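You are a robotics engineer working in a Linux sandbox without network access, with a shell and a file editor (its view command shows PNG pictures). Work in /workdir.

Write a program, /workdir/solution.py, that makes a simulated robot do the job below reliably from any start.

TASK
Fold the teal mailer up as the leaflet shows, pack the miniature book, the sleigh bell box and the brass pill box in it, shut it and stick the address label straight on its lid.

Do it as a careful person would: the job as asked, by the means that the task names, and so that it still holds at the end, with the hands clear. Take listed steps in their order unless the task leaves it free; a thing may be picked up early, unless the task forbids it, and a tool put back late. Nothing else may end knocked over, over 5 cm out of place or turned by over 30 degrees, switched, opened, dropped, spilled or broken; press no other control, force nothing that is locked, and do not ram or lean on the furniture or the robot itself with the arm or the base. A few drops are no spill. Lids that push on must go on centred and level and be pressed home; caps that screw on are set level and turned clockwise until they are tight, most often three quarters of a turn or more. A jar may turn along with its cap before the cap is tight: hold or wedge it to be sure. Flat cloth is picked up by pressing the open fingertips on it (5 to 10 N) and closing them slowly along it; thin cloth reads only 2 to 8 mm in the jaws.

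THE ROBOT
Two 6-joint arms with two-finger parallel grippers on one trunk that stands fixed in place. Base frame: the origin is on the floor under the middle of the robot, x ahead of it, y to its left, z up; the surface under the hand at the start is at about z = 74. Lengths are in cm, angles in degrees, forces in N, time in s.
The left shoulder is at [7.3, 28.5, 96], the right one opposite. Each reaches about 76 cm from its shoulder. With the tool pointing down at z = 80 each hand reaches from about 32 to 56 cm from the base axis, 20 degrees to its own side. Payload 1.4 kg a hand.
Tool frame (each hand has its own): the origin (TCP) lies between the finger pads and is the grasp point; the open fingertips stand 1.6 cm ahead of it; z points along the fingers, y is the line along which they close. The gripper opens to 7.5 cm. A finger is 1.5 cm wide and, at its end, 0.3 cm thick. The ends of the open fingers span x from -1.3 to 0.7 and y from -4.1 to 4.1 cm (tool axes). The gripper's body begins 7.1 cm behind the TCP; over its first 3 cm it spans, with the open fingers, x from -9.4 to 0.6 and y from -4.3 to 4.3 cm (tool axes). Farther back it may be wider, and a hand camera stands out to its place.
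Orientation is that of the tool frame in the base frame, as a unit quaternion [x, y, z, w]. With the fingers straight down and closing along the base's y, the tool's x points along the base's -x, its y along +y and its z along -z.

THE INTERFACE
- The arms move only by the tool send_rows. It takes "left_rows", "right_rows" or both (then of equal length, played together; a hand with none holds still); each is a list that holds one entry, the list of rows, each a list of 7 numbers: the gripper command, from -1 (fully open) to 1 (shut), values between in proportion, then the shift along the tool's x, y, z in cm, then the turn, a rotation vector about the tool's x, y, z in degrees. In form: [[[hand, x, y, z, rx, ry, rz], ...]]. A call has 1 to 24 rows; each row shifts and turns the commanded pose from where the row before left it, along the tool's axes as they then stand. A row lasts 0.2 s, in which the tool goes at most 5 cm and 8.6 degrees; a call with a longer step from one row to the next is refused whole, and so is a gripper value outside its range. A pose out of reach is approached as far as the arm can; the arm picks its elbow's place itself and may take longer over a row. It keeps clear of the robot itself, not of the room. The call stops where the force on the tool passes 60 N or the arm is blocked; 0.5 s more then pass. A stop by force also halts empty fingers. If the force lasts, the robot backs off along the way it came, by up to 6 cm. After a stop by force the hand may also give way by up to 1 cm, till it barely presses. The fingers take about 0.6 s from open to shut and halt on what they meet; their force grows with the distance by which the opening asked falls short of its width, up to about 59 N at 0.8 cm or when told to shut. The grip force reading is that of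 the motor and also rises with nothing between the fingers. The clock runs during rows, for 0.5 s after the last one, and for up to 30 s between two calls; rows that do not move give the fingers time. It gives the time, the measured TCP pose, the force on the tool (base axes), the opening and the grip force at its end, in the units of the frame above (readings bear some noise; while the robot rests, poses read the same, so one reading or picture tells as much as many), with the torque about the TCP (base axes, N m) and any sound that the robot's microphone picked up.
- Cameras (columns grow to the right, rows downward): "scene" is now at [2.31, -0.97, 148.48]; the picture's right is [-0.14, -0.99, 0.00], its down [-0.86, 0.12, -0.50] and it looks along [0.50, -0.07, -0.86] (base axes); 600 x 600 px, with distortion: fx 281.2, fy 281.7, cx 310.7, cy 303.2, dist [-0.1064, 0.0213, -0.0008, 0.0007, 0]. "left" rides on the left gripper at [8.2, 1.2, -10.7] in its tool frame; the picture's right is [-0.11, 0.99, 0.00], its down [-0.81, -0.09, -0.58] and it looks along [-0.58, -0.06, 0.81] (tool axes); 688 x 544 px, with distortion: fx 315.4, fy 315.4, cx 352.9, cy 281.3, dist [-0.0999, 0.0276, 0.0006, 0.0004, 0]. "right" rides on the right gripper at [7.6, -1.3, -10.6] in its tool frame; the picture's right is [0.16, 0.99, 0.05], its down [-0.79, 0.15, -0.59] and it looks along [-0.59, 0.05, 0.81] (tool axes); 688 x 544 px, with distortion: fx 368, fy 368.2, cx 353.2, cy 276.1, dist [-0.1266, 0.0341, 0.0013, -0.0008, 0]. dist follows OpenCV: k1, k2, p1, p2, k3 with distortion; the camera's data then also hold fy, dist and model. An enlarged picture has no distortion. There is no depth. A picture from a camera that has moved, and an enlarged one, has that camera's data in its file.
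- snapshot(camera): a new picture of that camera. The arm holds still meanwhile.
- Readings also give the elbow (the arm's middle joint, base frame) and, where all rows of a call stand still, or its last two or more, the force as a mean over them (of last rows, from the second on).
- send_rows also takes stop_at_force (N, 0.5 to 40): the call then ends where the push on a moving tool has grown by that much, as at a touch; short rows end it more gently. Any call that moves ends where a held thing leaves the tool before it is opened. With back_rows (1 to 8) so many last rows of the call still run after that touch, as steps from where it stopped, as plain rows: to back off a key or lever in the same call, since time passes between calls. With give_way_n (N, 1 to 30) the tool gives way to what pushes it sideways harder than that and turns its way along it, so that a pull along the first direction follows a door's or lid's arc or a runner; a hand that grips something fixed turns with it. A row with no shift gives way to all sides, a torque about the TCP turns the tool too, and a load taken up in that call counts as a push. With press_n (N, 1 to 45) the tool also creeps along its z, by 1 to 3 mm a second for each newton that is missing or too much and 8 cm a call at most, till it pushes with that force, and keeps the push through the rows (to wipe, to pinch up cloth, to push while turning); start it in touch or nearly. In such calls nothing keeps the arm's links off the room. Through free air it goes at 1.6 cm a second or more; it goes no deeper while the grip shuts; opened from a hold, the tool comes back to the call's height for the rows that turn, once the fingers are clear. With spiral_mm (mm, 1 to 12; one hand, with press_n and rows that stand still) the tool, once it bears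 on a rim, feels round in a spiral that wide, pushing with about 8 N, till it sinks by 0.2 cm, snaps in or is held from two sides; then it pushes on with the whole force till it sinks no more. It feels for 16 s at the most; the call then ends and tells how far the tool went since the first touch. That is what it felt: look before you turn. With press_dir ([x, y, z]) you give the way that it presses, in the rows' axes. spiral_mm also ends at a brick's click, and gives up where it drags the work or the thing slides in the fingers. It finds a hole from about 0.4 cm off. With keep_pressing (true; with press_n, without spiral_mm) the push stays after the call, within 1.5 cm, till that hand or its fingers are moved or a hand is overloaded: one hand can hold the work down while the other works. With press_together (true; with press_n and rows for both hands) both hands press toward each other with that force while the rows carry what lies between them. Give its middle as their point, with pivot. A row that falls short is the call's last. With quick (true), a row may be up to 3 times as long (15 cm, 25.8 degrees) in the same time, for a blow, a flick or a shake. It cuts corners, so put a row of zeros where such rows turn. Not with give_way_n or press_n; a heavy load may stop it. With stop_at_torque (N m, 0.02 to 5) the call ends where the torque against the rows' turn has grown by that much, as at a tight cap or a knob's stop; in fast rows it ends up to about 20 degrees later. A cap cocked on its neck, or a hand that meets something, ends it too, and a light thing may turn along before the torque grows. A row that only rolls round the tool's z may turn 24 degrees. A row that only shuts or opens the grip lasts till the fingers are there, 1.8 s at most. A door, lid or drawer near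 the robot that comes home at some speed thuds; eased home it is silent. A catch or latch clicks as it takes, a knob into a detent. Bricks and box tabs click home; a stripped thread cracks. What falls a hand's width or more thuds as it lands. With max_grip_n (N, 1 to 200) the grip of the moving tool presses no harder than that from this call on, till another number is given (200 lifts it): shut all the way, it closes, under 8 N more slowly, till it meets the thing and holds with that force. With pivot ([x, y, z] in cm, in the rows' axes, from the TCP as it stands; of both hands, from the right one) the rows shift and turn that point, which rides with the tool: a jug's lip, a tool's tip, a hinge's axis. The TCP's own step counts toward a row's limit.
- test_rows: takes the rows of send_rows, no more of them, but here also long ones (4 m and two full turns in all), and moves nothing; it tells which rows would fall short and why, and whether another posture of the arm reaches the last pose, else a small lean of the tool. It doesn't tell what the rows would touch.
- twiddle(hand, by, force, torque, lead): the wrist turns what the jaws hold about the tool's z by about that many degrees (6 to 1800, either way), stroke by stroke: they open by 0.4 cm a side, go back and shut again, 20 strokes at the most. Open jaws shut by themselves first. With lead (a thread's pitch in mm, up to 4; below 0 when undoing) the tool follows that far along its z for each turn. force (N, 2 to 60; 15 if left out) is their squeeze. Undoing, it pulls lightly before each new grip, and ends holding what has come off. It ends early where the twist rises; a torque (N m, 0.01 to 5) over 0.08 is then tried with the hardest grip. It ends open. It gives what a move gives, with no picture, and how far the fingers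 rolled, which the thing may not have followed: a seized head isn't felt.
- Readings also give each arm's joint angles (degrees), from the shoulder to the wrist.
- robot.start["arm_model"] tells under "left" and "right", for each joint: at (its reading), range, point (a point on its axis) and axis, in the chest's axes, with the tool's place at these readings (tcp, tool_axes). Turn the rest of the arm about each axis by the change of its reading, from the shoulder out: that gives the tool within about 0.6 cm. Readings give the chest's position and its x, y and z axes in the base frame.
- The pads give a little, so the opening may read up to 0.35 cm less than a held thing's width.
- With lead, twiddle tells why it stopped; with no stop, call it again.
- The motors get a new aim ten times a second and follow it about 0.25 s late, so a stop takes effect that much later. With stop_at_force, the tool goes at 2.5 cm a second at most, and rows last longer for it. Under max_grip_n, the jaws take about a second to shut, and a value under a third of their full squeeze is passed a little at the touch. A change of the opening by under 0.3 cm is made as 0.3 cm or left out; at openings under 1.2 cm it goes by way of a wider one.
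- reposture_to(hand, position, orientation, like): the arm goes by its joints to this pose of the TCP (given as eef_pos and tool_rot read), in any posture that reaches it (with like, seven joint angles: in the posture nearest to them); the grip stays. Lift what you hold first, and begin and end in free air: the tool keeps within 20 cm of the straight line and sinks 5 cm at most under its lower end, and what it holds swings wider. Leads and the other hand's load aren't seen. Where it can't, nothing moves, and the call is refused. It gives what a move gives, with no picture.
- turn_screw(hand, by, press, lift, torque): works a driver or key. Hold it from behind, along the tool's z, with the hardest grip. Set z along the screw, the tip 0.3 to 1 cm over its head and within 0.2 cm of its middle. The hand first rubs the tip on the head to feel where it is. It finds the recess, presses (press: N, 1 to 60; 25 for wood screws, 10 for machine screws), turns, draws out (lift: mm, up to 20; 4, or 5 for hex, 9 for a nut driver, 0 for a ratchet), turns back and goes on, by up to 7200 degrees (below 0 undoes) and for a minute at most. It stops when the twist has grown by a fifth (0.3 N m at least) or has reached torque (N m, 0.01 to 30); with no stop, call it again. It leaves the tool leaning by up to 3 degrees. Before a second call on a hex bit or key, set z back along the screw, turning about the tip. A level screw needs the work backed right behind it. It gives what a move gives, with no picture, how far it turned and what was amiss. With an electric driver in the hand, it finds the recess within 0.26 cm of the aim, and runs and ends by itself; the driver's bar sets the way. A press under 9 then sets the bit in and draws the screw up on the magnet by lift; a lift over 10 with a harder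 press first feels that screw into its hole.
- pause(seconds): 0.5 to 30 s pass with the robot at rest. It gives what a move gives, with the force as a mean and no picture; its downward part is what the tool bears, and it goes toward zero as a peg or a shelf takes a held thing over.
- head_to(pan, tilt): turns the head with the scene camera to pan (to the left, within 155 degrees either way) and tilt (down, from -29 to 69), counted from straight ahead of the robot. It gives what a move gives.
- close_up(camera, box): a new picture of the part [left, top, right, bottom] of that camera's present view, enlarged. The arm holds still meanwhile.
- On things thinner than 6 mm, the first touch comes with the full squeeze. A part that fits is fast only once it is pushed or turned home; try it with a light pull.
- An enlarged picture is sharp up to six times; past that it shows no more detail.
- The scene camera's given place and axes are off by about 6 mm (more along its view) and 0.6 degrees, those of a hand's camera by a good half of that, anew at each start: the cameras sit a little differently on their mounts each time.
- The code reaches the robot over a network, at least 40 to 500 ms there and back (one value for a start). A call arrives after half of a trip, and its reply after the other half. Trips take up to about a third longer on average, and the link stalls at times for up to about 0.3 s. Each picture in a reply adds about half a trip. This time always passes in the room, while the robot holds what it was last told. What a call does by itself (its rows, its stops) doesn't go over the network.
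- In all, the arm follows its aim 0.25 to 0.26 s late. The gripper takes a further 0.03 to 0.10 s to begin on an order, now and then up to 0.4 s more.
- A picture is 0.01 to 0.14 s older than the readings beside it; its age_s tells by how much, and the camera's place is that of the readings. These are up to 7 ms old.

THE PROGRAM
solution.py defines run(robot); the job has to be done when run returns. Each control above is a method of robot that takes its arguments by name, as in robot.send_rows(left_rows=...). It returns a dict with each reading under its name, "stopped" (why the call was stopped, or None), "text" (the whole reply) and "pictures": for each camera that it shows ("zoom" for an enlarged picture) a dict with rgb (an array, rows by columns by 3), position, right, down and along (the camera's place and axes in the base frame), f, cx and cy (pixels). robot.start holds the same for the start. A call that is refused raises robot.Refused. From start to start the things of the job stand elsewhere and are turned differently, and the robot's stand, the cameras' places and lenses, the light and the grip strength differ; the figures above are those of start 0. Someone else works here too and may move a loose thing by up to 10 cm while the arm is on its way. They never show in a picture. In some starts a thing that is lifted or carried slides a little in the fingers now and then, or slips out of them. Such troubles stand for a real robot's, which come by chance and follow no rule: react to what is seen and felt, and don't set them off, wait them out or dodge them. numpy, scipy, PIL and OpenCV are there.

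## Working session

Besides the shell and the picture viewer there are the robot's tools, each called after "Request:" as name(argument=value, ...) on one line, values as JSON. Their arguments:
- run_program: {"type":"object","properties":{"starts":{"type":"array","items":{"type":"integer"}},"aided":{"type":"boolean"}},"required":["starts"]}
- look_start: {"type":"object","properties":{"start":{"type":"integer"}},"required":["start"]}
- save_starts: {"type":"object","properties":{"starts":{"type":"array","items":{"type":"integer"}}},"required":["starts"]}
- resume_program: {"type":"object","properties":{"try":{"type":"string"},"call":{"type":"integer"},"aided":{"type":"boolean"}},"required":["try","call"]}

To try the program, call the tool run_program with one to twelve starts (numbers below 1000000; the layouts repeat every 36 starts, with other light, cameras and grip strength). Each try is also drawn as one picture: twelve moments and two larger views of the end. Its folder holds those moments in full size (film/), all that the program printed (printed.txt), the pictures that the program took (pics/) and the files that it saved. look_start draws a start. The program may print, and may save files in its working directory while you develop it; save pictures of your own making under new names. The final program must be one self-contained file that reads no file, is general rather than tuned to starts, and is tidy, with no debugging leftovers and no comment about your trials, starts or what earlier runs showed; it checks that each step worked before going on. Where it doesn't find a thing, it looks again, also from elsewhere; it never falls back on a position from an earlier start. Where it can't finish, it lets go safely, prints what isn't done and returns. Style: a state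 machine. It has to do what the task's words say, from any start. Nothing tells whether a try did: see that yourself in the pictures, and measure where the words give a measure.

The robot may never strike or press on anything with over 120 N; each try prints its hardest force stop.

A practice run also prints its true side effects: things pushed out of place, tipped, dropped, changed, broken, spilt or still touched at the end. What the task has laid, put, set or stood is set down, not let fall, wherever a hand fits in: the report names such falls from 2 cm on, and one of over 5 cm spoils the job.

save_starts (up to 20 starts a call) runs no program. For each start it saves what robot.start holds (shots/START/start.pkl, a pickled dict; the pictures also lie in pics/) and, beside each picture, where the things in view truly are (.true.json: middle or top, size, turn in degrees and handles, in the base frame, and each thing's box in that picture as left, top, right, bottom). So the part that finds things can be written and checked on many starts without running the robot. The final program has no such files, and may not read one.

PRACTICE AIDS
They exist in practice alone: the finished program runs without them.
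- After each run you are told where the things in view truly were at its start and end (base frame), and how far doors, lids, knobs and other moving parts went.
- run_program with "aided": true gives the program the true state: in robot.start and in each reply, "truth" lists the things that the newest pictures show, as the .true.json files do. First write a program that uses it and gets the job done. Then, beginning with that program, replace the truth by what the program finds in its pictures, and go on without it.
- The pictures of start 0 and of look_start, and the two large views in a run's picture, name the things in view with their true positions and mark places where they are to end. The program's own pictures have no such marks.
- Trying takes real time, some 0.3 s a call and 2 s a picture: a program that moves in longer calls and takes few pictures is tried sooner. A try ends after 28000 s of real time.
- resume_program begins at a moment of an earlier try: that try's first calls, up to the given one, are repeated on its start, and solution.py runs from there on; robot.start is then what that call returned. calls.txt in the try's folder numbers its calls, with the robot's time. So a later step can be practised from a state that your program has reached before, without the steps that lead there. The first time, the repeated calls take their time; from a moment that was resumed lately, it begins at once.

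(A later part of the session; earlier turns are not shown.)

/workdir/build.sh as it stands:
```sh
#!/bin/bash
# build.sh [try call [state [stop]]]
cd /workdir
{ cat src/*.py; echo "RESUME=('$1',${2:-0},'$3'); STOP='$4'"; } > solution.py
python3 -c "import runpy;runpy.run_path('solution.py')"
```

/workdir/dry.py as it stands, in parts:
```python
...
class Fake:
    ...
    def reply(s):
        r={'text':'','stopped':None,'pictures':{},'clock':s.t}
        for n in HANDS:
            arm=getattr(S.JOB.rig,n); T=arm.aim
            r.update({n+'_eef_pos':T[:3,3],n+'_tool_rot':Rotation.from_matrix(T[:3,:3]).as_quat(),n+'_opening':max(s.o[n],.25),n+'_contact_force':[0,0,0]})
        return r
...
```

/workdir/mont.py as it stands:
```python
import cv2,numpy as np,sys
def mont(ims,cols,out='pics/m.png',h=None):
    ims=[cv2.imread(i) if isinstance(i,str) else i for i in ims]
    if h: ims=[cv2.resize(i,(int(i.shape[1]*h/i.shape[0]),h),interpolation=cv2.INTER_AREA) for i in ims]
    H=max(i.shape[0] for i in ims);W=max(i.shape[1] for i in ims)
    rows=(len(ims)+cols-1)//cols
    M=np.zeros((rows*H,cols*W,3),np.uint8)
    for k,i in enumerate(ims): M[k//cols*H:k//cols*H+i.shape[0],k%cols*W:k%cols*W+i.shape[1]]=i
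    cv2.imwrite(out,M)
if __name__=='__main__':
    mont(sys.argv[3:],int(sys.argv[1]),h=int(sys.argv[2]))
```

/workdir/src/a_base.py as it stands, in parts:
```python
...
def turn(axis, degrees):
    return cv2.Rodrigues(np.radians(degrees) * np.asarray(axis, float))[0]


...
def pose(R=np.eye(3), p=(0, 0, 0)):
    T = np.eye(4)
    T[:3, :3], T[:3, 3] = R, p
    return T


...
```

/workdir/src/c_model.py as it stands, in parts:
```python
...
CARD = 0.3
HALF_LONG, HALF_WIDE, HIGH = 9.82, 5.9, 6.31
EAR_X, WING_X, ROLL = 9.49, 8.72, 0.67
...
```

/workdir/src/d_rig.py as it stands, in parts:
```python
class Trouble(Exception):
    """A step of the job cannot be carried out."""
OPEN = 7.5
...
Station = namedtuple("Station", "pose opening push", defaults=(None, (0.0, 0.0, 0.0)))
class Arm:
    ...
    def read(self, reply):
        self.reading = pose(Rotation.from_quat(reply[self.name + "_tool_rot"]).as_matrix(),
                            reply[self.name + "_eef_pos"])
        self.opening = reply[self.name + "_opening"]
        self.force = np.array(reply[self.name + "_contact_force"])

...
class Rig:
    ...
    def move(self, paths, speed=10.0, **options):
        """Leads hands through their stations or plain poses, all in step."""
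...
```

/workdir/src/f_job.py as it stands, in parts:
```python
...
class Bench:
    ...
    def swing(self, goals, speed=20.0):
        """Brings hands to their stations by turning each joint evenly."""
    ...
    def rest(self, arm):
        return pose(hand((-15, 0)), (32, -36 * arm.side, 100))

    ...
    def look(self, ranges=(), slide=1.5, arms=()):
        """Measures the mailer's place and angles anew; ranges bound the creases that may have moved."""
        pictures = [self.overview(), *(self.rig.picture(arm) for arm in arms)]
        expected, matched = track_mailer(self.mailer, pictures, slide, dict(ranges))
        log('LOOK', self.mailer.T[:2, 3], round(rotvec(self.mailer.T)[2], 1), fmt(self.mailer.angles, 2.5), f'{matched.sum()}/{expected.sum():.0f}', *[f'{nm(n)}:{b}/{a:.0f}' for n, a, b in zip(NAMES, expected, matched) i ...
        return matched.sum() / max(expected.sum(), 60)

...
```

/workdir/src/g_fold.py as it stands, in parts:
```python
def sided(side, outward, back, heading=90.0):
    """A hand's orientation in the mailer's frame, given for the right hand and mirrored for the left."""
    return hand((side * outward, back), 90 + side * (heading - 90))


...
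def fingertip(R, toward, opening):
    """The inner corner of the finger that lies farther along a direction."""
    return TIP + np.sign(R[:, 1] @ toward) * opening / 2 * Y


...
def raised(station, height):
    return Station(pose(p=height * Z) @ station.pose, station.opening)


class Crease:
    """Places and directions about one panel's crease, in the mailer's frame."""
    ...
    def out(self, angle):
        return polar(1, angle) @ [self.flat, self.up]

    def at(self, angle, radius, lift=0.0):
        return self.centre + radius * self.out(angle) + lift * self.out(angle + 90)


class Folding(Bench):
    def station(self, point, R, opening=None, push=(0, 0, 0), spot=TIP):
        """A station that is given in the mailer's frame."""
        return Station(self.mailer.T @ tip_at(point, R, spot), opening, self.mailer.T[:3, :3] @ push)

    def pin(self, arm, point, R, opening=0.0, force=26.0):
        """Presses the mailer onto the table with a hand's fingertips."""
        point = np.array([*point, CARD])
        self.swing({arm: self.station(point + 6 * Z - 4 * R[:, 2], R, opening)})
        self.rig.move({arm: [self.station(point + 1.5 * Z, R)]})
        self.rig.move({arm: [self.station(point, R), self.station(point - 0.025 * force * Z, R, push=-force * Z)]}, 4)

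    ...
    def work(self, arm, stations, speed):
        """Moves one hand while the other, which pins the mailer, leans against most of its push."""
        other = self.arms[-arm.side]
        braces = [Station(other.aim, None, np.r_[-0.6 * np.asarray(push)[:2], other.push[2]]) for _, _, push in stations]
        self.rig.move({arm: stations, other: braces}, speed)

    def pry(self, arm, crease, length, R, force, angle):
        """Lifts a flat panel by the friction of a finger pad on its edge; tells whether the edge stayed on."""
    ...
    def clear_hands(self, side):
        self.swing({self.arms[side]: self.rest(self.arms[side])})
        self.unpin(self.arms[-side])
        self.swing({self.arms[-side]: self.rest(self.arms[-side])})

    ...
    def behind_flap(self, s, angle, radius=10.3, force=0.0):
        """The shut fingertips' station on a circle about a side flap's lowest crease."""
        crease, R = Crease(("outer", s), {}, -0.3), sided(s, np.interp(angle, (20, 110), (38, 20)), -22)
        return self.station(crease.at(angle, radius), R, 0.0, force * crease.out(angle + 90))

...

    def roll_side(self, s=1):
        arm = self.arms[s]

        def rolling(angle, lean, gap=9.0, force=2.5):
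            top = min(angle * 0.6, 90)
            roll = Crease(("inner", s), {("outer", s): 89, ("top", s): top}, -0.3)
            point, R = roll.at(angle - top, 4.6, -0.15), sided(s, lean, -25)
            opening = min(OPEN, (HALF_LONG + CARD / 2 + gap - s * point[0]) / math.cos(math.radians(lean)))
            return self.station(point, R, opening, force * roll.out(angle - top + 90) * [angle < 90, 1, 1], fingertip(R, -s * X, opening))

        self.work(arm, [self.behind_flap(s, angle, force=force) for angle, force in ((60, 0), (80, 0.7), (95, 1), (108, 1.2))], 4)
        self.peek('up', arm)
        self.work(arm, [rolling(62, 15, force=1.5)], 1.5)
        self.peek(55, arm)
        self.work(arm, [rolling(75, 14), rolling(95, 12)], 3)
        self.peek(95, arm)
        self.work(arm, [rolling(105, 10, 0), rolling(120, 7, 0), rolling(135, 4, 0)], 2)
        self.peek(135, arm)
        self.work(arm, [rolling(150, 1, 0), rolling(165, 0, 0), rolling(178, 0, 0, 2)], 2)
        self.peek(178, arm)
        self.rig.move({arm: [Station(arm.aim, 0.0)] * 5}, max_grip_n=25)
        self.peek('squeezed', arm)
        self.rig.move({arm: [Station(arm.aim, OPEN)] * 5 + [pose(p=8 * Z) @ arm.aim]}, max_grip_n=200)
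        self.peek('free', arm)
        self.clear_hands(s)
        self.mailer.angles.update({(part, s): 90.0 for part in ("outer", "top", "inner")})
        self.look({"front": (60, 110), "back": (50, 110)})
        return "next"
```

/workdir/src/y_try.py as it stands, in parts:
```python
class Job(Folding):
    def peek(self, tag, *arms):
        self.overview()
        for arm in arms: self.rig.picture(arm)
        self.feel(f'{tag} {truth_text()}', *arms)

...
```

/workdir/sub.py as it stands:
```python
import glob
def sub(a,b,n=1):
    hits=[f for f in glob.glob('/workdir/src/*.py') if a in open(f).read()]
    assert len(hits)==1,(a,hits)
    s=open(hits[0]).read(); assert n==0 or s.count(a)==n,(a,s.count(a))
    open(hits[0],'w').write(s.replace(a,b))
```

```bash
cd /workdir && ./lg 40
```

```text
10:12:48
runs/032_start15
[215] STATE raise_side cpu 0.32
[216] LOOK [40.39 -0.86] -94.8 front=78 back=68 FEl=96 BEl=93 FEr=95 BEr=97 535/588 back:1/16 | true FEr=94 @40.9,-1.0,-95
[221] down | [22.07 -0.07  0.17] [-0.2  0.2 -1.5] 2.96
[222] pushed | [21.27  0.06  0.19] [-5.6  0.1 -0.5] 2.99
[224] pry True [-5.36 -0.03 -1.28]
[229] up front=78 back=67 FEl=95 BEl=93 Or=86 Tr=23 Ir=9 FEr=94 BEr=96 @40.9,-1.0,-95 | [ 8.43  0.18 10.51] [-0.  -1.   1.7] 0.0
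[233] LOOK [40.43 -0.84] -94.7 front=78 back=68 FEl=96 BEl=93 Or=41 Tr=20 FEr=95 BEr=96 Wr=3 526/570 back:1/16 | true front=78 back=67 Or=42 Tr=15 Ir=5 FEr=94 BEr=96 @40.9,-1.0,-95
[234] STATE press_ears cpu 1.15
[238] above FEl=95 BEl=93 Or=42 Tr=15 Ir=5 FEr=94 BEr=96 @40.9,-1.0,-95 | [-9.12  0.34  7.46] [-0.1  0.1 -0.4] 7.33
[241] on FEl=96 BEl=92 Or=42 Tr=15 Ir=5 FEr=94 BEr=96 @40.8,-1.0,-95 | [-8.95  0.45  6.16] [-0.2 -0.1 -8.9] 7.29
[244] pressed FEl=98 BEl=94 Or=42 Tr=15 Ir=5 FEr=94 BEr=96 @40.9,-1.0,-95 | [-8.96 -0.11  5.35] [  0.   -0.2 -14. ] 4.23
[247] LOOK [40.43 -0.85] -94.3 front=87 back=86 lid=-3 FEl=97 BEl=94 Or=41 Tr=20 FEr=95 BEr=97 Wr=3 797/963 back:17/37 lid:2/6 | true FEl=98 BEl=94 Or=42 Tr=15 Ir=5 FEr=94 BEr=96 @40.9,-1.0,-95
[248] STATE roll_side cpu 1.94
[251] up FEl=98 BEl=94 Or=90 Tr=31 Ir=12 FEr=94 BEr=96 @40.9,-1.0,-95 | [ 7.22 -0.14  9.59] [-1.6 -0.5  0.7] 0.0
[254] 55 FEl=100 BEl=95 Or=90 Tr=44 Ir=16 FEr=94 BEr=96 @40.8,-0.9,-95 | [ 8.59 -0.01  8.5 ] [ 0.5 -0.1 -0.5] 7.5
[257] 95 FEl=100 BEl=95 Or=86 Tr=82 Ir=16 FEr=94 BEr=96 @40.8,-0.9,-95 | [8.37 0.03 5.62] [ 1.4 -0.4 -0.1] 7.5
[260] 135 front=87 FEl=100 BEl=95 Or=90 Tr=98 Ir=35 FEr=93 BEr=94 @40.8,-0.9,-95 | [ 7.73 -0.07  3.28] [ 0.1 -0.3 -1. ] 4.15
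[263] 178 FEl=100 BEl=95 Or=90 Tr=98 Ir=63 FEr=91 BEr=91 @40.9,-0.9,-95 | [8.68 0.06 2.59] [-0.3  1.  -3.6] 2.28
[266] squeezed FEl=100 BEl=95 Or=90 Tr=88 Ir=76 FEr=90 BEr=90 @40.9,-0.9,-95 | [8.76 0.09 2.59] [ 0.5  1.2 -3.2] 1.97
[269] free FEl=100 BEl=96 Or=52 Tr=56 Ir=40 FEr=89 BEr=88 @40.9,-0.9,-95 | [ 9.41 -0.38  9.74] [ 0.3 -0.1  0.7] 7.5
[273] LOOK [40.4  -0.75] -94.7 front=81 back=79 FEl=96 BEl=93 Or=90 Tr=90 Ir=90 FEr=94 BEr=98 Wr=3 427/537 back:4/15 Tr:0/26 FEr:5/20 BEr:14/38 | true Or=52 Tr=56 Ir=40 FEr=89 @40.9,-0.9,-95
[274] END next
```

```bash
cd /workdir && python3 mont.py 3 400 runs/032_start15/p{258_s,259_r,260_r,261_s,262_s,263_r,264_s,265_s,266_r,268_s,269_r}.jpg 2>/dev/null; ls runs/032_start15/p2[56]*.jpg
```

```text
runs/032_start15/p250_s.jpg
runs/032_start15/p251_r.jpg
runs/032_start15/p253_s.jpg
runs/032_start15/p254_r.jpg
runs/032_start15/p256_s.jpg
runs/032_start15/p257_r.jpg
runs/032_start15/p259_s.jpg
runs/032_start15/p260_r.jpg
runs/032_start15/p262_s.jpg
runs/032_start15/p263_r.jpg
runs/032_start15/p265_s.jpg
runs/032_start15/p266_r.jpg
runs/032_start15/p268_s.jpg
runs/032_start15/p269_r.jpg
```

```bash
cd /workdir && python3 mont.py 3 470 runs/032_start15/p{259_s,265_s,268_s,260_r,263_r,266_r}.jpg
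```

```text
(no output)
```

View /workdir/pics/m.png

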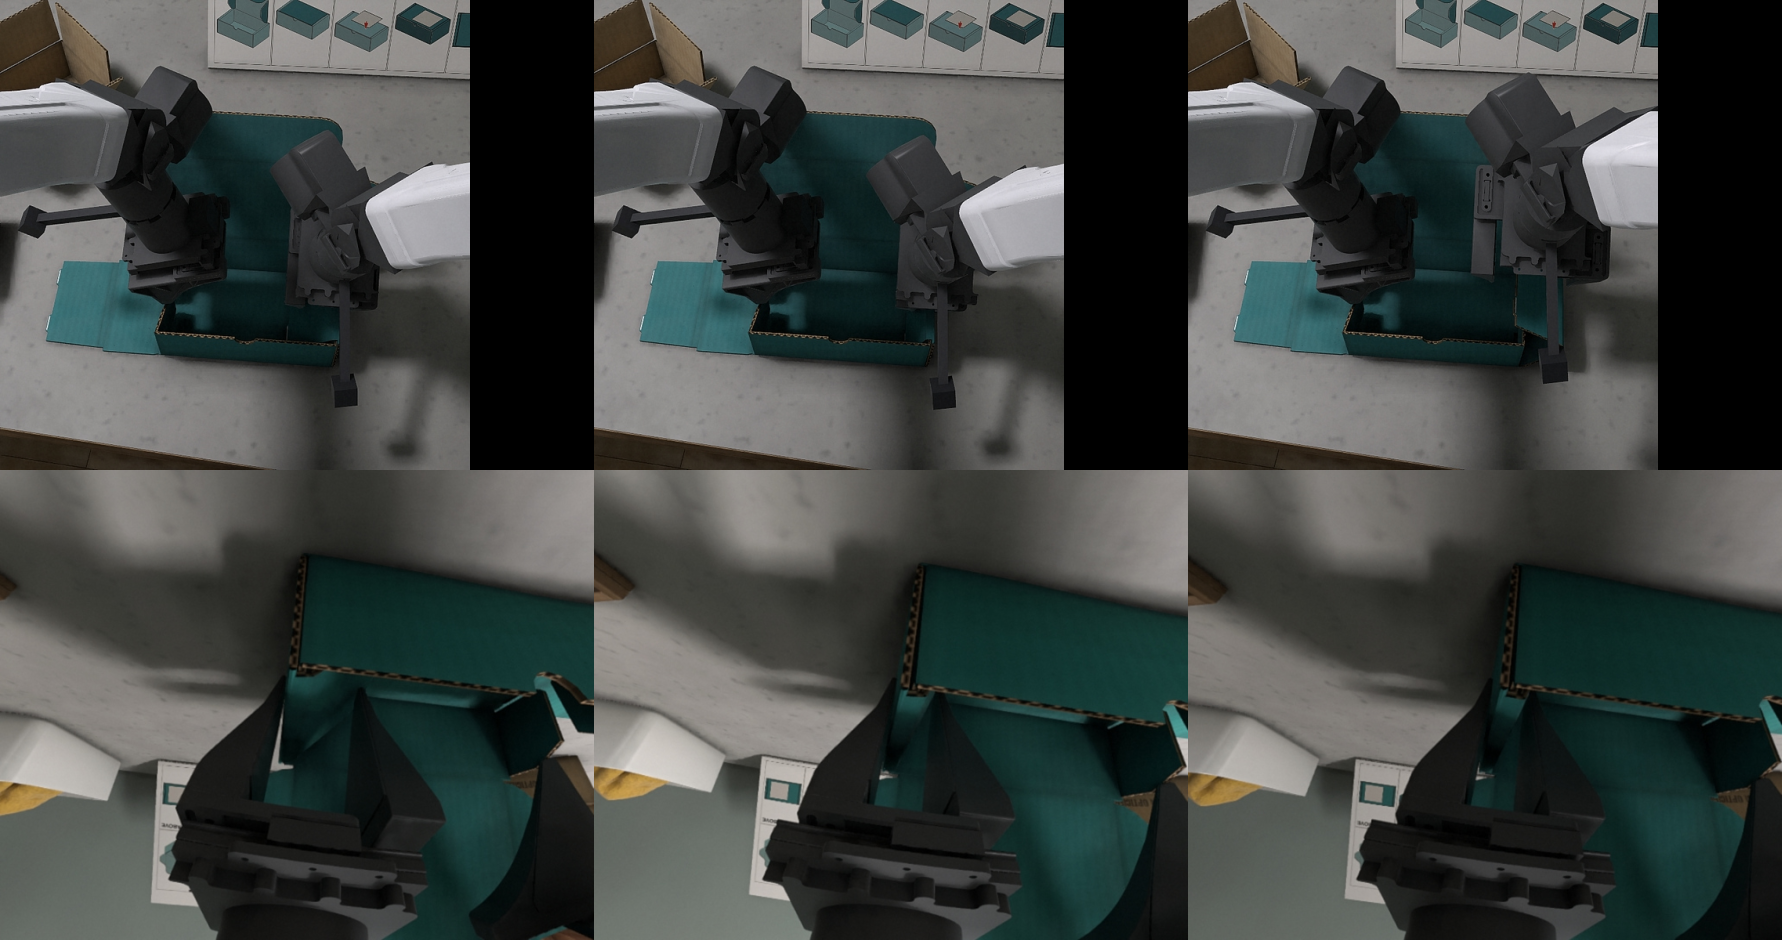

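```bash
cd /workdir && python3 - <<'E'
from sub import sub
sub("""            point, R = roll.at(angle - top, 4.6, -0.15), sided(s, lean, -25)""","""            point, R = roll.at(angle - top, np.interp(angle, (120, 160), (4.6, 5.3)), -0.15), sided(s, lean, -25)""")
sub("""        self.peek('up', arm)
        self.work(arm, [rolling(62, 15, force=1.5)], 1.5)
        self.peek(55, arm)
""","""        self.work(arm, [rolling(62, 15, force=1.5)], 1.5)
""")
sub("""        self.peek(95, arm)
""","")
sub("""        self.peek(135, arm)
""","")
sub("""        self.rig.move({arm: [Station(arm.aim, 0.0)] * 5}, max_grip_n=25)
        self.peek('squeezed', arm)
""","""        for force in (15, 25, 35, 45, 60):
            reply = self.rig.move({arm: [Station(arm.aim, 0.0)] * 9}, max_grip_n=force)
            self.peek(f'squeezed {reply["right_gripper_force"]}', arm)
            if arm.opening < 1.1:
                break
""")
E
./build.sh 032_start15 248 roll_side next
```

```text
(no output)
```

Request:
resume_program(try="032_start15", call=248, aided=true)

```text
start 15: the program ran to its end; ended at 545 s after 21 calls; force stops 0; side effects: none; picture: runs/033_start15/film.png
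truly, at the start (base frame, cm): teal mailer middle [42.3, 0.6, 74.4], turned -102.0 degrees; miniature book middle [30.2, -32.8, 75.7], turned 15.0 degrees; teal mailer inside top [42.7, 0.6, 74.5], turned -102.0 degrees; sleigh bell box middle [31.5, -45.4, 75.8], turned -6.0 degrees; brass pill box middle [34.5, -39.5, 75.7], turned -63.0 degrees; address label middle [44.6, 35.9, 81.7], turned -89.0 degrees; order tray middle [32.0, -39.6, 74.9], turned -169.0 degrees; teal mailer right inner wall middle [38.1, -18.8, 74.4], turned to 0.0 degrees (shut 90.0, open 0.0); label feeder middle [48.3, 35.9, 78.0], turned -89.0 degrees; teal mailer right wall top middle [38.8, -15.5, 74.4], turned to 0.0 degrees (shut 90.0, open 0.0); teal mailer right front ear middle [31.0, -9.3, 74.4], turned to -0.0 degrees (shut 90.0, open 0.0); teal mailer right outer wall middle [39.6, -12.1, 74.4], turned to -0.0 degrees (shut 90.0, open 0.0); teal mailer left inner wall middle [46.5, 20.1, 74.4], turned to 0.0 degrees (shut 90.0, open 0.0); teal mailer right back ear middle [48.5, -13.1, 74.4], turned to 0.0 degrees (shut 90.0, open 0.0); teal mailer left front ear middle [36.2, 14.4, 74.4], turned to -0.0 degrees (shut 90.0, open 0.0); mailing carton left flap middle [62.1, 33.3, 83.6], turned to 7.0 degrees (shut -90.0, open 60.0)
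truly, at the end (base frame, cm): teal mailer middle [40.9, -0.8, 74.4], turned -95.0 degrees; miniature book middle [30.2, -32.8, 75.7], turned 15.0 degrees; teal mailer inside top [41.3, -0.8, 74.5], turned -95.0 degrees; sleigh bell box middle [31.5, -45.4, 75.8], turned -6.0 degrees; brass pill box middle [34.5, -39.5, 75.7], turned -63.0 degrees; address label middle [44.6, 35.9, 81.7], turned -89.0 degrees; order tray middle [32.0, -39.6, 74.9], turned -169.0 degrees; label feeder middle [48.3, 35.9, 78.0], turned -89.0 degrees; teal mailer right lid wing middle [47.2, -12.4, 86.4], turned to 2.0 degrees (shut 90.0, open 0.0); teal mailer left inner wall middle [42.7, 19.1, 74.4], turned to 0.1 degrees (shut 90.0, open 0.0); teal mailer right wall top middle [40.0, -10.3, 80.8], turned to 78.5 degrees (shut 90.0, open 0.0); teal mailer left wall top middle [42.4, 15.6, 74.4], turned to 0.2 degrees (shut 90.0, open 0.0); teal mailer left lid wing middle [49.3, 9.5, 86.4], turned to 0.1 degrees (shut 90.0, open 0.0); teal mailer right front ear middle [36.6, -9.9, 77.6], turned to 89.5 degrees (shut 90.0, open 0.0); teal mailer right outer wall middle [40.0, -10.6, 77.6], turned to 89.6 degrees (shut 90.0, open 0.0); teal mailer right inner wall middle [40.1, -9.9, 77.7], turned to 100.7 degrees (shut 90.0, open 0.0)
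truly, parts that move: teal mailer right inner wall turns from 90 (shut) to 0 (open) degrees: 0 at the start, 0 to 109.3 on the way, 100.7 at the end; teal mailer right wall top turns from 90 (shut) to 0 (open) degrees: 0 at the start, 0 to 97.9 on the way, 78.5 at the end; teal mailer right front ear turns from 90 (shut) to 0 (open) degrees: -0 at the start, -0 to 94.3 on the way, 89.5 at the end; teal mailer right outer wall turns from 90 (shut) to 0 (open) degrees: -0 at the start, -0 to 90.5 on the way, 89.6 at the end; teal mailer left inner wall turns from 90 (shut) to 0 (open) degrees: 0 at the start, 0 to 0.1 on the way, 0.1 at the end; teal mailer right back ear turns from 90 (shut) to 0 (open) degrees: 0 at the start, 0 to 95.6 on the way, 89.5 at the end; teal mailer left front ear turns from 90 (shut) to 0 (open) degrees: -0 at the start, -0 to 101.9 on the way, 95.2 at the end; mailing carton left flap turns from -90 (shut) to 60 (open) degrees: 7 at the start, 7 to 7 on the way, 7 at the end
```

```bash
cd /workdir && ./lg 40
```

```text
10:16:21
runs/033_start15
[248] STATE roll_side cpu 0.34
[255] 178 FEl=102 BEl=97 Or=89 Tr=90 Ir=74 FEr=90 BEr=90 @40.9,-0.8,-95 | [8.56 0.15 1.78] [ 0.3  0.3 -2.1] 2.43
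[258] squeezed 10.2 FEl=102 BEl=97 Or=89 Tr=85 Ir=81 FEr=89 BEr=89 @40.9,-0.8,-95 | [8.68 0.16 1.77] [ 0.8  0.4 -1.9] 2.11
[261] squeezed 22.1 FEl=102 BEl=97 Or=90 Tr=71 Ir=109 FEr=90 BEr=90 @40.9,-0.8,-95 | [9.13 0.14 1.77] [-0.   0.6 -2.6] 0.88
[264] free FEl=102 BEl=97 Or=90 Tr=78 Ir=101 FEr=90 BEr=90 @40.9,-0.8,-95 | [ 9.29 -0.02  8.95] [-0.2 -0.4  1.2] 7.5
[268] LOOK [40.44 -0.64] -94.7 front=86 back=84 FEl=97 BEl=93 Or=91 Tr=90 Ir=90 FEr=94 BEr=96 Wr=3 430/518 back:1/14 FEr:2/19 BEr:1/27 | true Or=90 Tr=78 Ir=101 FEr=90 @40.9,-0.8,-95
[269] END next
```

```bash
cd /workdir && python3 - <<'E'
from sub import sub
sub("""        self.look({"front": (60, 110), "back": (50, 110)})
        return "next"
""","""        self.look({"front": (60, 110), "back": (50, 110)})
        return "next"

    def second_side(self, s=-1):
        arm, on = self.arms[s], partial(self.behind_flap, s)
        self.pin(self.arms[-s], (-3.5 * s, -0.5), sided(-s, 16, -25))
        if not any(self.pry(arm, Crease(("top", s), {}, along), 6.67, sided(s, lean, -2), force, 55)
                   for along, lean, force in ((0, 10, 5), (0.5, 7, 4), (-0.5, 14, 6))):
            raise Trouble("the side flap does not lift")
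        self.work(arm, [on(15, 15.5), on(2, 14.2), on(2.5, 11.8), on(10, 10.5, 1.5)], 5)
        self.work(arm, [on(angle, force=1.5) for angle in (20, 35, 50)], 4)
        self.peek('up', arm)
        return self.roll_side(s)
""")
sub("""self.peek(f'squeezed {reply["right_gripper_force"]}', arm)""","""self.peek(f'squeezed {reply[arm.name + "_gripper_force"]} {[k for k in reply if k[:4] not in ("left", "righ")]}', arm)""")
E
./build.sh 033_start15 269 second_side next;  python3 dry.py second_side 40.4 -0.9 -94.7 front=86,back=84,FE=95,BE=95,Or=90,Tr=90,Ir=90
```

```text
-- second_side
second_side:1138>pin:884 card=-0.1(Rbody/Ir)
second_side:1139><genexpr>:1139>pry:939 card=-0.1(Rbody/Ir)
second_side:1139><genexpr>:1139>pry:940>work:925 card=-0.1(Rbody/Ir)
second_side:1139><genexpr>:1139>pry:942>work:925 card=-0.1(Rbody/Ir)
second_side:1139><genexpr>:1139>pry:945>work:925 card=-0.1(Rbody/Ir)
second_side:1139><genexpr>:1139>pry:945>work:925 card=-0.1(Rbody/Ir)
second_side:1139><genexpr>:1139>pry:948>work:925 card=-0.1(Rbody/Ir)
second_side:1142>work:925 card=-0.1(Rbody/Ir)
second_side:1143>work:925 card=-0.1(Rbody/Ir)
second_side:1145>roll_side:1118>work:925 card=-0.1(Rbody/Ir)
second_side:1145>roll_side:1119>work:925 card=-0.1(Rbody/Ir)
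second_side:1145>roll_side:1120>work:925 card=-0.1(Rbody/Ir)
second_side:1145>roll_side:1121>work:925 card=-0.1(Rbody/Ir)
second_side:1145>roll_side:1122>work:925 card=-0.1(Rbody/Ir)
second_side:1145>roll_side:1125 card=-0.1(Rbody/Ir)Traceback (most recent call last):
  File "/workdir/dry.py", line 81, in <module>
    try: eval('j.'+s+('' if '(' in s else '()'))
         ~~~~^^^^^^^^^^^^^^^^^^^^^^^^^^^^^^^^^^^
  File "<string>", line 1, in <module>
  File "solution.py", line 1145, in second_side
    return self.roll_side(s)
           ~~~~~~~~~~~~~~^^^
  File "solution.py", line 1126, in roll_side
    self.peek(f'squeezed {reply[arm.name + "_gripper_force"]} {[k for k in reply if k[:4] not in ("left", "righ")]}', arm)
                          ~~~~~^^^^^^^^^^^^^^^^^^^^^^^^^^^^^
KeyError: 'left_gripper_force'
```

```bash
cd /workdir && sed -i "s/n+'_contact_force':\[0,0,0\]/n+'_contact_force':[0,0,0],n+'_gripper_force':0/" dry.py && python3 - <<'E'
from sub import sub
sub("""(-3.5 * s, -0.5), sided(-s, 16, -25))""","""(-4 * s, -0.5), sided(-s, 7, -23))""")
E
./build.sh 033_start15 269 second_side next;  python3 dry.py second_side 40.4 -0.9 -94.7 front=86,back=84,FE=95,BE=95,Or=90,Tr=90,Ir=90 | tail
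```

```text
-- second_side
time 63
```

Request:
resume_program(try="033_start15", call=269, aided=true)

```text
start 15: the program ran to its end; ended at 617 s after 31 calls; force stops 0; side effects: none; picture: runs/034_start15/film.png
truly, at the start (base frame, cm): teal mailer middle [42.3, 0.6, 74.4], turned -102.0 degrees; miniature book middle [30.2, -32.8, 75.7], turned 15.0 degrees; teal mailer inside top [42.7, 0.6, 74.5], turned -102.0 degrees; sleigh bell box middle [31.5, -45.4, 75.8], turned -6.0 degrees; brass pill box middle [34.5, -39.5, 75.7], turned -63.0 degrees; address label middle [44.6, 35.9, 81.7], turned -89.0 degrees; order tray middle [32.0, -39.6, 74.9], turned -169.0 degrees; teal mailer right inner wall middle [38.1, -18.8, 74.4], turned to 0.0 degrees (shut 90.0, open 0.0); label feeder middle [48.3, 35.9, 78.0], turned -89.0 degrees; teal mailer right wall top middle [38.8, -15.5, 74.4], turned to 0.0 degrees (shut 90.0, open 0.0); teal mailer right front ear middle [31.0, -9.3, 74.4], turned to -0.0 degrees (shut 90.0, open 0.0); teal mailer right outer wall middle [39.6, -12.1, 74.4], turned to -0.0 degrees (shut 90.0, open 0.0); teal mailer left inner wall middle [46.5, 20.1, 74.4], turned to 0.0 degrees (shut 90.0, open 0.0); teal mailer right back ear middle [48.5, -13.1, 74.4], turned to 0.0 degrees (shut 90.0, open 0.0); teal mailer left front ear middle [36.2, 14.4, 74.4], turned to -0.0 degrees (shut 90.0, open 0.0); mailing carton left flap middle [62.1, 33.3, 83.6], turned to 7.0 degrees (shut -90.0, open 60.0)
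truly, at the end (base frame, cm): teal mailer middle [40.9, -0.8, 74.4], turned -95.0 degrees; miniature book middle [30.2, -32.8, 75.7], turned 15.0 degrees; teal mailer inside top [41.3, -0.8, 74.5], turned -95.0 degrees; sleigh bell box middle [31.5, -45.4, 75.8], turned -6.0 degrees; brass pill box middle [34.5, -39.5, 75.7], turned -63.0 degrees; address label middle [44.6, 35.9, 81.7], turned -89.0 degrees; order tray middle [32.0, -39.6, 74.9], turned -169.0 degrees; label feeder middle [48.3, 35.9, 78.0], turned -89.0 degrees; teal mailer right lid wing middle [47.3, -12.4, 86.4], turned to 2.0 degrees (shut 90.0, open 0.0); teal mailer left inner wall middle [42.7, 18.9, 75.6], turned to 2.8 degrees (shut 90.0, open 0.0); teal mailer right wall top middle [40.1, -10.2, 80.8], turned to 78.5 degrees (shut 90.0, open 0.0); teal mailer left wall top middle [42.4, 15.7, 74.5], turned to 15.8 degrees (shut 90.0, open 0.0); teal mailer left lid wing middle [49.3, 9.6, 86.4], turned to 0.1 degrees (shut 90.0, open 0.0); teal mailer right front ear middle [36.6, -9.9, 77.6], turned to 89.5 degrees (shut 90.0, open 0.0); teal mailer right outer wall middle [40.1, -10.6, 77.6], turned to 89.6 degrees (shut 90.0, open 0.0); teal mailer right inner wall middle [40.1, -9.9, 77.7], turned to 100.7 degrees (shut 90.0, open 0.0)
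truly, parts that move: teal mailer right inner wall turns from 90 (shut) to 0 (open) degrees: 0 at the start, 0 to 109.3 on the way, 100.7 at the end; teal mailer right wall top turns from 90 (shut) to 0 (open) degrees: 0 at the start, 0 to 97.9 on the way, 78.5 at the end; teal mailer right front ear turns from 90 (shut) to 0 (open) degrees: -0 at the start, -0 to 94.3 on the way, 89.5 at the end; teal mailer right outer wall turns from 90 (shut) to 0 (open) degrees: -0 at the start, -0 to 90.5 on the way, 89.6 at the end; teal mailer left inner wall turns from 90 (shut) to 0 (open) degrees: 0 at the start, 0 to 15.3 on the way, 2.8 at the end; teal mailer right back ear turns from 90 (shut) to 0 (open) degrees: 0 at the start, 0 to 95.5 on the way, 89.5 at the end; teal mailer left front ear turns from 90 (shut) to 0 (open) degrees: -0 at the start, -0 to 101.9 on the way, 90.8 at the end; mailing carton left flap turns from -90 (shut) to 60 (open) degrees: 7 at the start, 7 to 7 on the way, 7 at the end
```

```bash
cd /workdir && ./lg 40
```

```text
10:20:13
runs/034_start15
[269] STATE second_side cpu 0.34
[274] down | [-21.76  -0.19   0.11] [-0.2  0.  -0.5] 2.98
[275] pushed | [-21.05  -0.23   0.13] [4.9 0.2 0.2] 3.03
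[277] pry True [ 4.94 -0.09 -1.12]
[282] up front=86 back=83 Tl=16 Il=3 Or=90 Tr=78 Ir=101 FEr=90 BEr=90 @40.9,-0.8,-95 | [-15.81  -0.17   8.42] [-0.7 -0.4  0.7] 0.0
[289] 178 front=86 Tl=16 FEl=95 BEl=93 Or=90 Tr=78 Ir=101 FEr=90 BEr=90 @40.9,-0.8,-95 | [-9.2  -0.53  1.02] [0.  0.1 0.4] 1.09
[292] squeezed 19.7 ['stopped', 'text', 'clock', 'chest position', 'chest axes', 'head pan, tilt', 'truth', 'pictures'] front=86 Tl=16 FEl=91 BEl=91 Or=90 Tr=78 Ir=101 FEr=90 BEr=90 @40.9,-0.8,-95 | [-9.33 -0.5   0.96] [-0.  -0.2 
[295] free front=86 back=83 FEl=91 BEl=91 Or=90 Tr=78 Ir=101 FEr=90 BEr=90 @40.9,-0.8,-95 | [-9.28 -0.36  9.1 ] [-0.1 -0.1  0.4] 7.5
[299] LOOK [40.39 -1.35] -94.8 front=85 back=84 Ol=91 Tl=90 Il=90 FEl=97 BEl=93 Or=91 Tr=90 Ir=90 FEr=94 BEr=96 Wr=3 226/499 back:2/12 tuck:26/53 Ol:14/27 Tl:15/28 FEl:1/29 BEl:6/26 Wl:8/33 Tr:0/28 FEr:6/19 BEr:3/26 Wr:0/33 | true
[300] END next
```

```bash
cd /workdir && ls runs/034_start15/film; sed -n '270,283p' runs/034_start15/calls.txt | tr '\n' ';'
```

```text
00_505s.png
01_505s.png
02_533s.png
03_533s.png
04_533s.png
05_561s.png
06_561s.png
07_593s.png
08_593s.png
09_593s.png
10_617s.png
11_617s.png
270 547.9 s send_rows;271 549.7 s send_rows;272 553.2 s send_rows;273 555.6 s send_rows;274 558.1 s send_rows;275 561.0 s send_rows;276 566.7 s send_rows;277 571.2 s send_rows;278 573.6 s send_rows;279 577.7 s send_rows;280 580.7 s send_rows;281 581.0 s close_up;282 581.5 s snapshot;283 585.5 s send_rows;
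```

View /workdir/runs/034_start15/film.png

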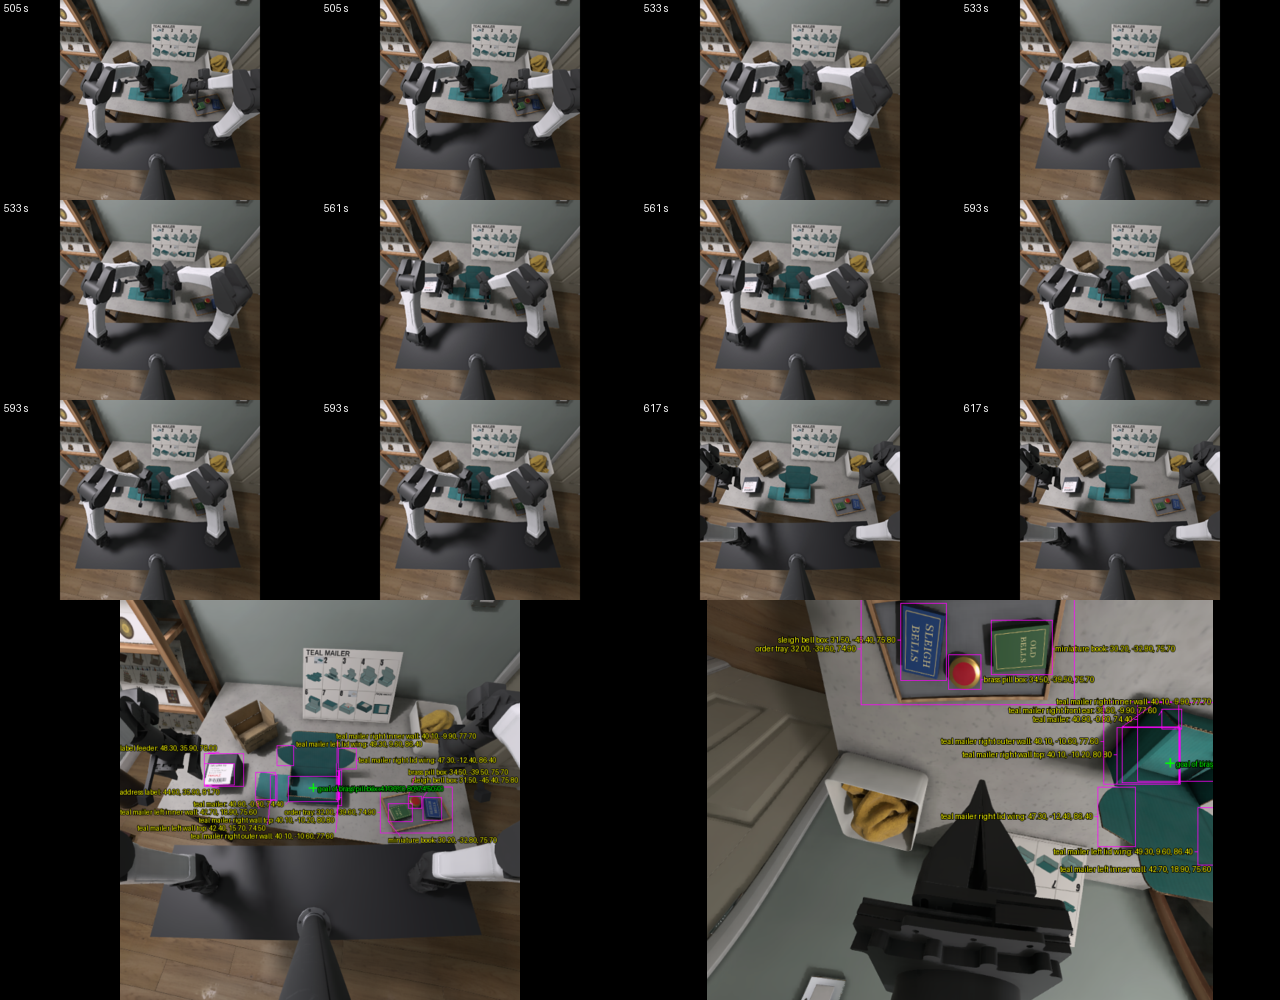

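```bash
cd /workdir && python3 - <<'E'
from sub import sub
sub("""    def second_side(self, s=-1):
        arm, on = self.arms[s], partial(self.behind_flap, s)
""","""    def on_wall(self, s, opening, height=3.0):
        \"\"\"A hand's station astride the finished wall of its side.\"\"\"
        return self.station((s * EAR_X, -0.3, height), sided(s, 0, -25), opening)

    def slide_by_wall(self, s, goal):
        arm = self.arms[s]
        self.swing({arm: self.on_wall(s, 5.0, 11)})
        self.rig.move({arm: [self.on_wall(s, 5.0)]}, 6)
        self.rig.move({arm: [self.on_wall(s, 0.0)] * 8}, max_grip_n=22)
        self.mailer.T = goal
        self.rig.move({arm: [self.on_wall(s, 0.0)] * 4}, 5)
        self.rig.move({arm: [self.on_wall(s, 5.0)] * 5 + [self.on_wall(s, 5.0, 11)]}, max_grip_n=200)
        self.swing({arm: self.rest(arm)})
        self.look()

    def second_side(self, s=-1):
        arm, on = self.arms[s], partial(self.behind_flap, s)
        self.slide_by_wall(1, pose(turn(Z, -90), (40, -8, self.mailer.T[2, 3])))
""")
E
./build.sh 033_start15 269 second_side next;  python3 dry.py second_side 40.4 -0.9 -94.7 front=86,back=84,FE=95,BE=95,Or=90,Tr=90,Ir=90 | tail
```

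```text
-- second_side
time 77
```

Request:
resume_program(try="033_start15", call=269, aided=true)

```text
start 15: the program ran to its end; ended at 639 s after 41 calls; force stops 0; side effects: none; picture: runs/035_start15/film.png
truly, at the start (base frame, cm): teal mailer middle [42.3, 0.6, 74.4], turned -102.0 degrees; miniature book middle [30.2, -32.8, 75.7], turned 15.0 degrees; teal mailer inside top [42.7, 0.6, 74.5], turned -102.0 degrees; sleigh bell box middle [31.5, -45.4, 75.8], turned -6.0 degrees; brass pill box middle [34.5, -39.5, 75.7], turned -63.0 degrees; address label middle [44.6, 35.9, 81.7], turned -89.0 degrees; order tray middle [32.0, -39.6, 74.9], turned -169.0 degrees; teal mailer right inner wall middle [38.1, -18.8, 74.4], turned to 0.0 degrees (shut 90.0, open 0.0); label feeder middle [48.3, 35.9, 78.0], turned -89.0 degrees; teal mailer right wall top middle [38.8, -15.5, 74.4], turned to 0.0 degrees (shut 90.0, open 0.0); teal mailer right front ear middle [31.0, -9.3, 74.4], turned to -0.0 degrees (shut 90.0, open 0.0); teal mailer right outer wall middle [39.6, -12.1, 74.4], turned to -0.0 degrees (shut 90.0, open 0.0); teal mailer left inner wall middle [46.5, 20.1, 74.4], turned to 0.0 degrees (shut 90.0, open 0.0); teal mailer right back ear middle [48.5, -13.1, 74.4], turned to 0.0 degrees (shut 90.0, open 0.0); teal mailer left front ear middle [36.2, 14.4, 74.4], turned to -0.0 degrees (shut 90.0, open 0.0); mailing carton left flap middle [62.1, 33.3, 83.6], turned to 7.0 degrees (shut -90.0, open 60.0)
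truly, at the end (base frame, cm): teal mailer middle [40.4, -7.9, 74.4], turned -90.0 degrees; miniature book middle [30.2, -32.8, 75.7], turned 15.0 degrees; teal mailer inside top [40.8, -7.9, 74.5], turned -90.0 degrees; sleigh bell box middle [31.5, -45.4, 75.8], turned -6.0 degrees; brass pill box middle [34.5, -39.5, 75.7], turned -63.0 degrees; address label middle [44.6, 35.9, 81.7], turned -89.0 degrees; order tray middle [32.0, -39.6, 74.9], turned -169.0 degrees; teal mailer right lid wing middle [47.3, -18.9, 86.5], turned to 2.0 degrees (shut 90.0, open 0.0); label feeder middle [48.3, 35.9, 78.0], turned -89.0 degrees; teal mailer right wall top middle [40.4, -17.4, 80.8], turned to 78.9 degrees (shut 90.0, open 0.0); teal mailer right front ear middle [36.9, -17.4, 77.6], turned to 89.5 degrees (shut 90.0, open 0.0); teal mailer right outer wall middle [40.4, -17.7, 77.6], turned to 89.6 degrees (shut 90.0, open 0.0); teal mailer right inner wall middle [40.4, -17.0, 77.7], turned to 100.3 degrees (shut 90.0, open 0.0); teal mailer right back ear middle [43.9, -17.4, 77.6], turned to 89.5 degrees (shut 90.0, open 0.0); teal mailer tuck flap middle [48.3, -7.9, 94.9], turned to -1.0 degrees (shut 90.0, open 0.0); teal mailer lid middle [47.4, -7.9, 86.4], turned to -1.0 degrees (shut 90.0, open 0.0)
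truly, parts that move: teal mailer right inner wall turns from 90 (shut) to 0 (open) degrees: 0 at the start, 0 to 101.9 on the way, 100.3 at the end; teal mailer right wall top turns from 90 (shut) to 0 (open) degrees: 0 at the start, 0 to 78.9 on the way, 78.9 at the end; teal mailer right front ear turns from 90 (shut) to 0 (open) degrees: -0 at the start, -0 to 89.6 on the way, 89.5 at the end; teal mailer right outer wall turns from 90 (shut) to 0 (open) degrees: -0 at the start, -0 to 90 on the way, 89.6 at the end; teal mailer left inner wall turns from 90 (shut) to 0 (open) degrees: 0 at the start, 0 to 110.5 on the way, 63.4 at the end; teal mailer right back ear turns from 90 (shut) to 0 (open) degrees: 0 at the start, 0 to 89.6 on the way, 89.5 at the end; teal mailer left front ear turns from 90 (shut) to 0 (open) degrees: -0 at the start, -0 to 95.3 on the way, 88.3 at the end; mailing carton left flap turns from -90 (shut) to 60 (open) degrees: 7 at the start, 7 to 7 on the way, 7 at the end
```

```bash
cd /workdir && ./lg 40 190
```

```text
10:23:53
runs/035_start15
[269] STATE second_side cpu 0.3
[276] LOOK [39.81 -7.72] -89.3 front=86 back=84 FEl=97 BEl=94 Or=90 Tr=90 Ir=90 FEr=94 BEr=96 Wr=3 452/576 back:2/23 FEr:2/29 BEr:1/40 | true Or=90 Tr=78 Ir=101 FEr=90 BEr=90 @40.2,-7.9,-90
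[281] down | [-21.83  -0.15   0.09] [-0.2 -0.  -0.4] 2.98
[282] pushed | [-21.    -0.06   0.18] [ 4.9  0.3 -0.2] 3.03
[284] pry True [ 4.86 -0.31 -1.85]
[289] up front=86 back=83 Ol=38 Tl=31 Il=7 Or=90 Tr=78 Ir=101 FEr=90 BEr=90 @40.3,-7.9,-90 | [-16.12   0.24   8.29] [-0.4 -1.7  2.5] 0.0
[296] 178 front=86 Ol=90 Tl=71 Il=101 FEl=92 BEl=92 Or=90 Tr=79 Ir=100 FEr=90 @40.4,-7.9,-90 | [-8.91 -0.07  2.77] [ 1.4  2.7 -7.4] 1.34
[299] squeezed 16.5 ['stopped', 'text', 'clock', 'chest position', 'chest axes', 'head pan, tilt', 'truth', 'pictures'] front=86 Ol=90 Tl=71 Il=102 FEl=92 BEl=92 Or=90 Tr=79 Ir=100 FEr=90 @4
[302] squeezed 21.9 ['stopped', 'text', 'clock', 'chest position', 'chest axes', 'head pan, tilt', 'truth', 'pictures'] front=86 Ol=90 Tl=70 Il=110 FEl=90 BEl=90 Or=90 Tr=79 Ir=100 FEr=90 @4
[305] free front=86 Ol=52 Tl=50 Il=63 FEl=88 Or=90 Tr=79 Ir=100 FEr=90 @40.4,-7.9,-90 | [-9.17 -0.4   8.96] [-0.6 -0.1  1. ] 7.5
[309] LOOK [39.97 -7.7 ] -89.6 front=85 back=86 Ol=90 Tl=90 Il=90 FEl=97 BEl=94 Or=90 Tr=90 Ir=90 FEr=94 BEr=96 353/524 back:1/10 Tl:0/33 FEl:1/22 BEl:1/26 FEr:6/29 BEr:1/39 | true Or=90 Tr=
[310] END next
```

```bash
cd /workdir && python3 - <<'E'
import re
s=open('src/g_fold.py').read()
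a=s.index("    def roll_side(self"); b=s.index("    def on_wall(self")
s=s[:a]+'''    def roll_side(self, s=-1):
        arm = self.arms[s]

        def rolling(angle, lean, gap=9.0, force=2.5):
            top = min(angle * 0.6, 90)
            roll = Crease(("inner", s), {("outer", s): 89, ("top", s): top}, -0.3)
            point, R = roll.at(angle - top, np.interp(angle, (120, 160), (4.6, 5.0)), -0.15), sided(s, lean, -25)
            opening = min(OPEN, (HALF_LONG + CARD / 2 + gap - s * point[0]) / math.cos(math.radians(lean)))
            return self.station(point, R, opening, force * roll.out(angle - top + 90) * [angle < 90, 1, 1], fingertip(R, -s * X, opening))

        def gathering(angle, force=0.0):
            crease, R = Crease(("outer", s), {}, -0.3), sided(s, np.interp(angle, (40, 89), (45, 18)), -25)
            return self.station(crease.at(angle, 5.0, -0.2), R, OPEN, force * crease.out(angle + 90), fingertip(R, s * X, OPEN))

        self.look({("outer", s): (0, 92), ("top", s): (0, 100), ("inner", s): (0, 110)})
        start = self.mailer.angles["outer", s]
        if self.mailer.angles["top", s] + self.mailer.angles["inner", s] > 70:
            self.swing({arm: raised(gathering(start - 25), 7)})
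            self.work(arm, [gathering(start - 25), gathering(start - 5)], 6)
            self.work(arm, [gathering(angle, 2.5) for angle in np.linspace(start + 5, 89, 4)], 3)
            self.peek('gathered', arm)
        else:
            self.work(arm, [self.behind_flap(s, angle, force=force) for angle, force in ((60, 0), (80, 0.7), (95, 1), (108, 1.2))], 4)
            self.work(arm, [rolling(62, 15, force=1.5)], 1.5)
            self.work(arm, [rolling(75, 14), rolling(95, 12)], 3)
        self.work(arm, [rolling(105, 10, 0), rolling(120, 7, 0), rolling(135, 4, 0.1), rolling(150, 1, 0.2), *[rolling(162, 0, 0.3, 1.5)] * 3], 2)
        self.peek(162, arm)
        for force in (24, 36, 50):
            self.rig.move({arm: [self.on_wall(s, 0.0, 1.7)] * 8}, 1, max_grip_n=force)
            self.peek('squeezed', arm)
            if arm.opening < 1.05:
                break
        self.rig.move({arm: [self.on_wall(s, 0.0, 1.7)] * 4}, max_grip_n=5)
        self.peek('eased', arm)
        self.rig.move({arm: [self.on_wall(s, 0.0, 0.6)._replace(push=-9 * Z)] * 4}, 1)
        self.peek('sunk', arm)
        self.rig.move({arm: [self.on_wall(s, 0.0, 0.8), *(self.on_wall(s, opening, 0.8) for opening in (1.3, 1.3, 1.3, 2, 3, 5, 5))]})
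        self.peek('open', arm)
        self.rig.move({arm: [self.on_wall(s, 5.0, 9)]}, max_grip_n=200)
        def top(z, force=0): return self.station((s * 9.2, -0.3, z), sided(s, 15, -20, 180), 0.0, -force * Z)
        self.rig.move({arm: [top(9), top(7.2)]})
        self.rig.move({arm: [top(6.7), top(6.4, 12)]}, 2)
        self.peek('topped', arm)
        self.rig.move({arm: [top(6.7), top(11)]})
        self.clear_hands(s)
        self.look({("outer", s): (0, 92), ("top", s): (0, 100), ("inner", s): (0, 110)})
        return "next"

    def reroll(self, s=-1):
        self.pin(self.arms[-s], (-4 * s, -0.5), sided(-s, 7, -23))
        return self.roll_side(s)

'''+s[b:]
open('src/g_fold.py','w').write(s)
E
./build.sh 035_start15 310 reroll next;  python3 dry.py reroll 40 -8 -90 front=86,back=84,FE=95,BE=95,Or=90,Tr=90,Ir=90,Ol=52,Tl=50,Il=63 | tail
```

```text
-- reroll
reroll:1158>roll_side:1142 card=-0.5(Lcarr/Il)
reroll:1158>roll_side:1144 card=-0.5(Lcarr/Il)
time 49
```

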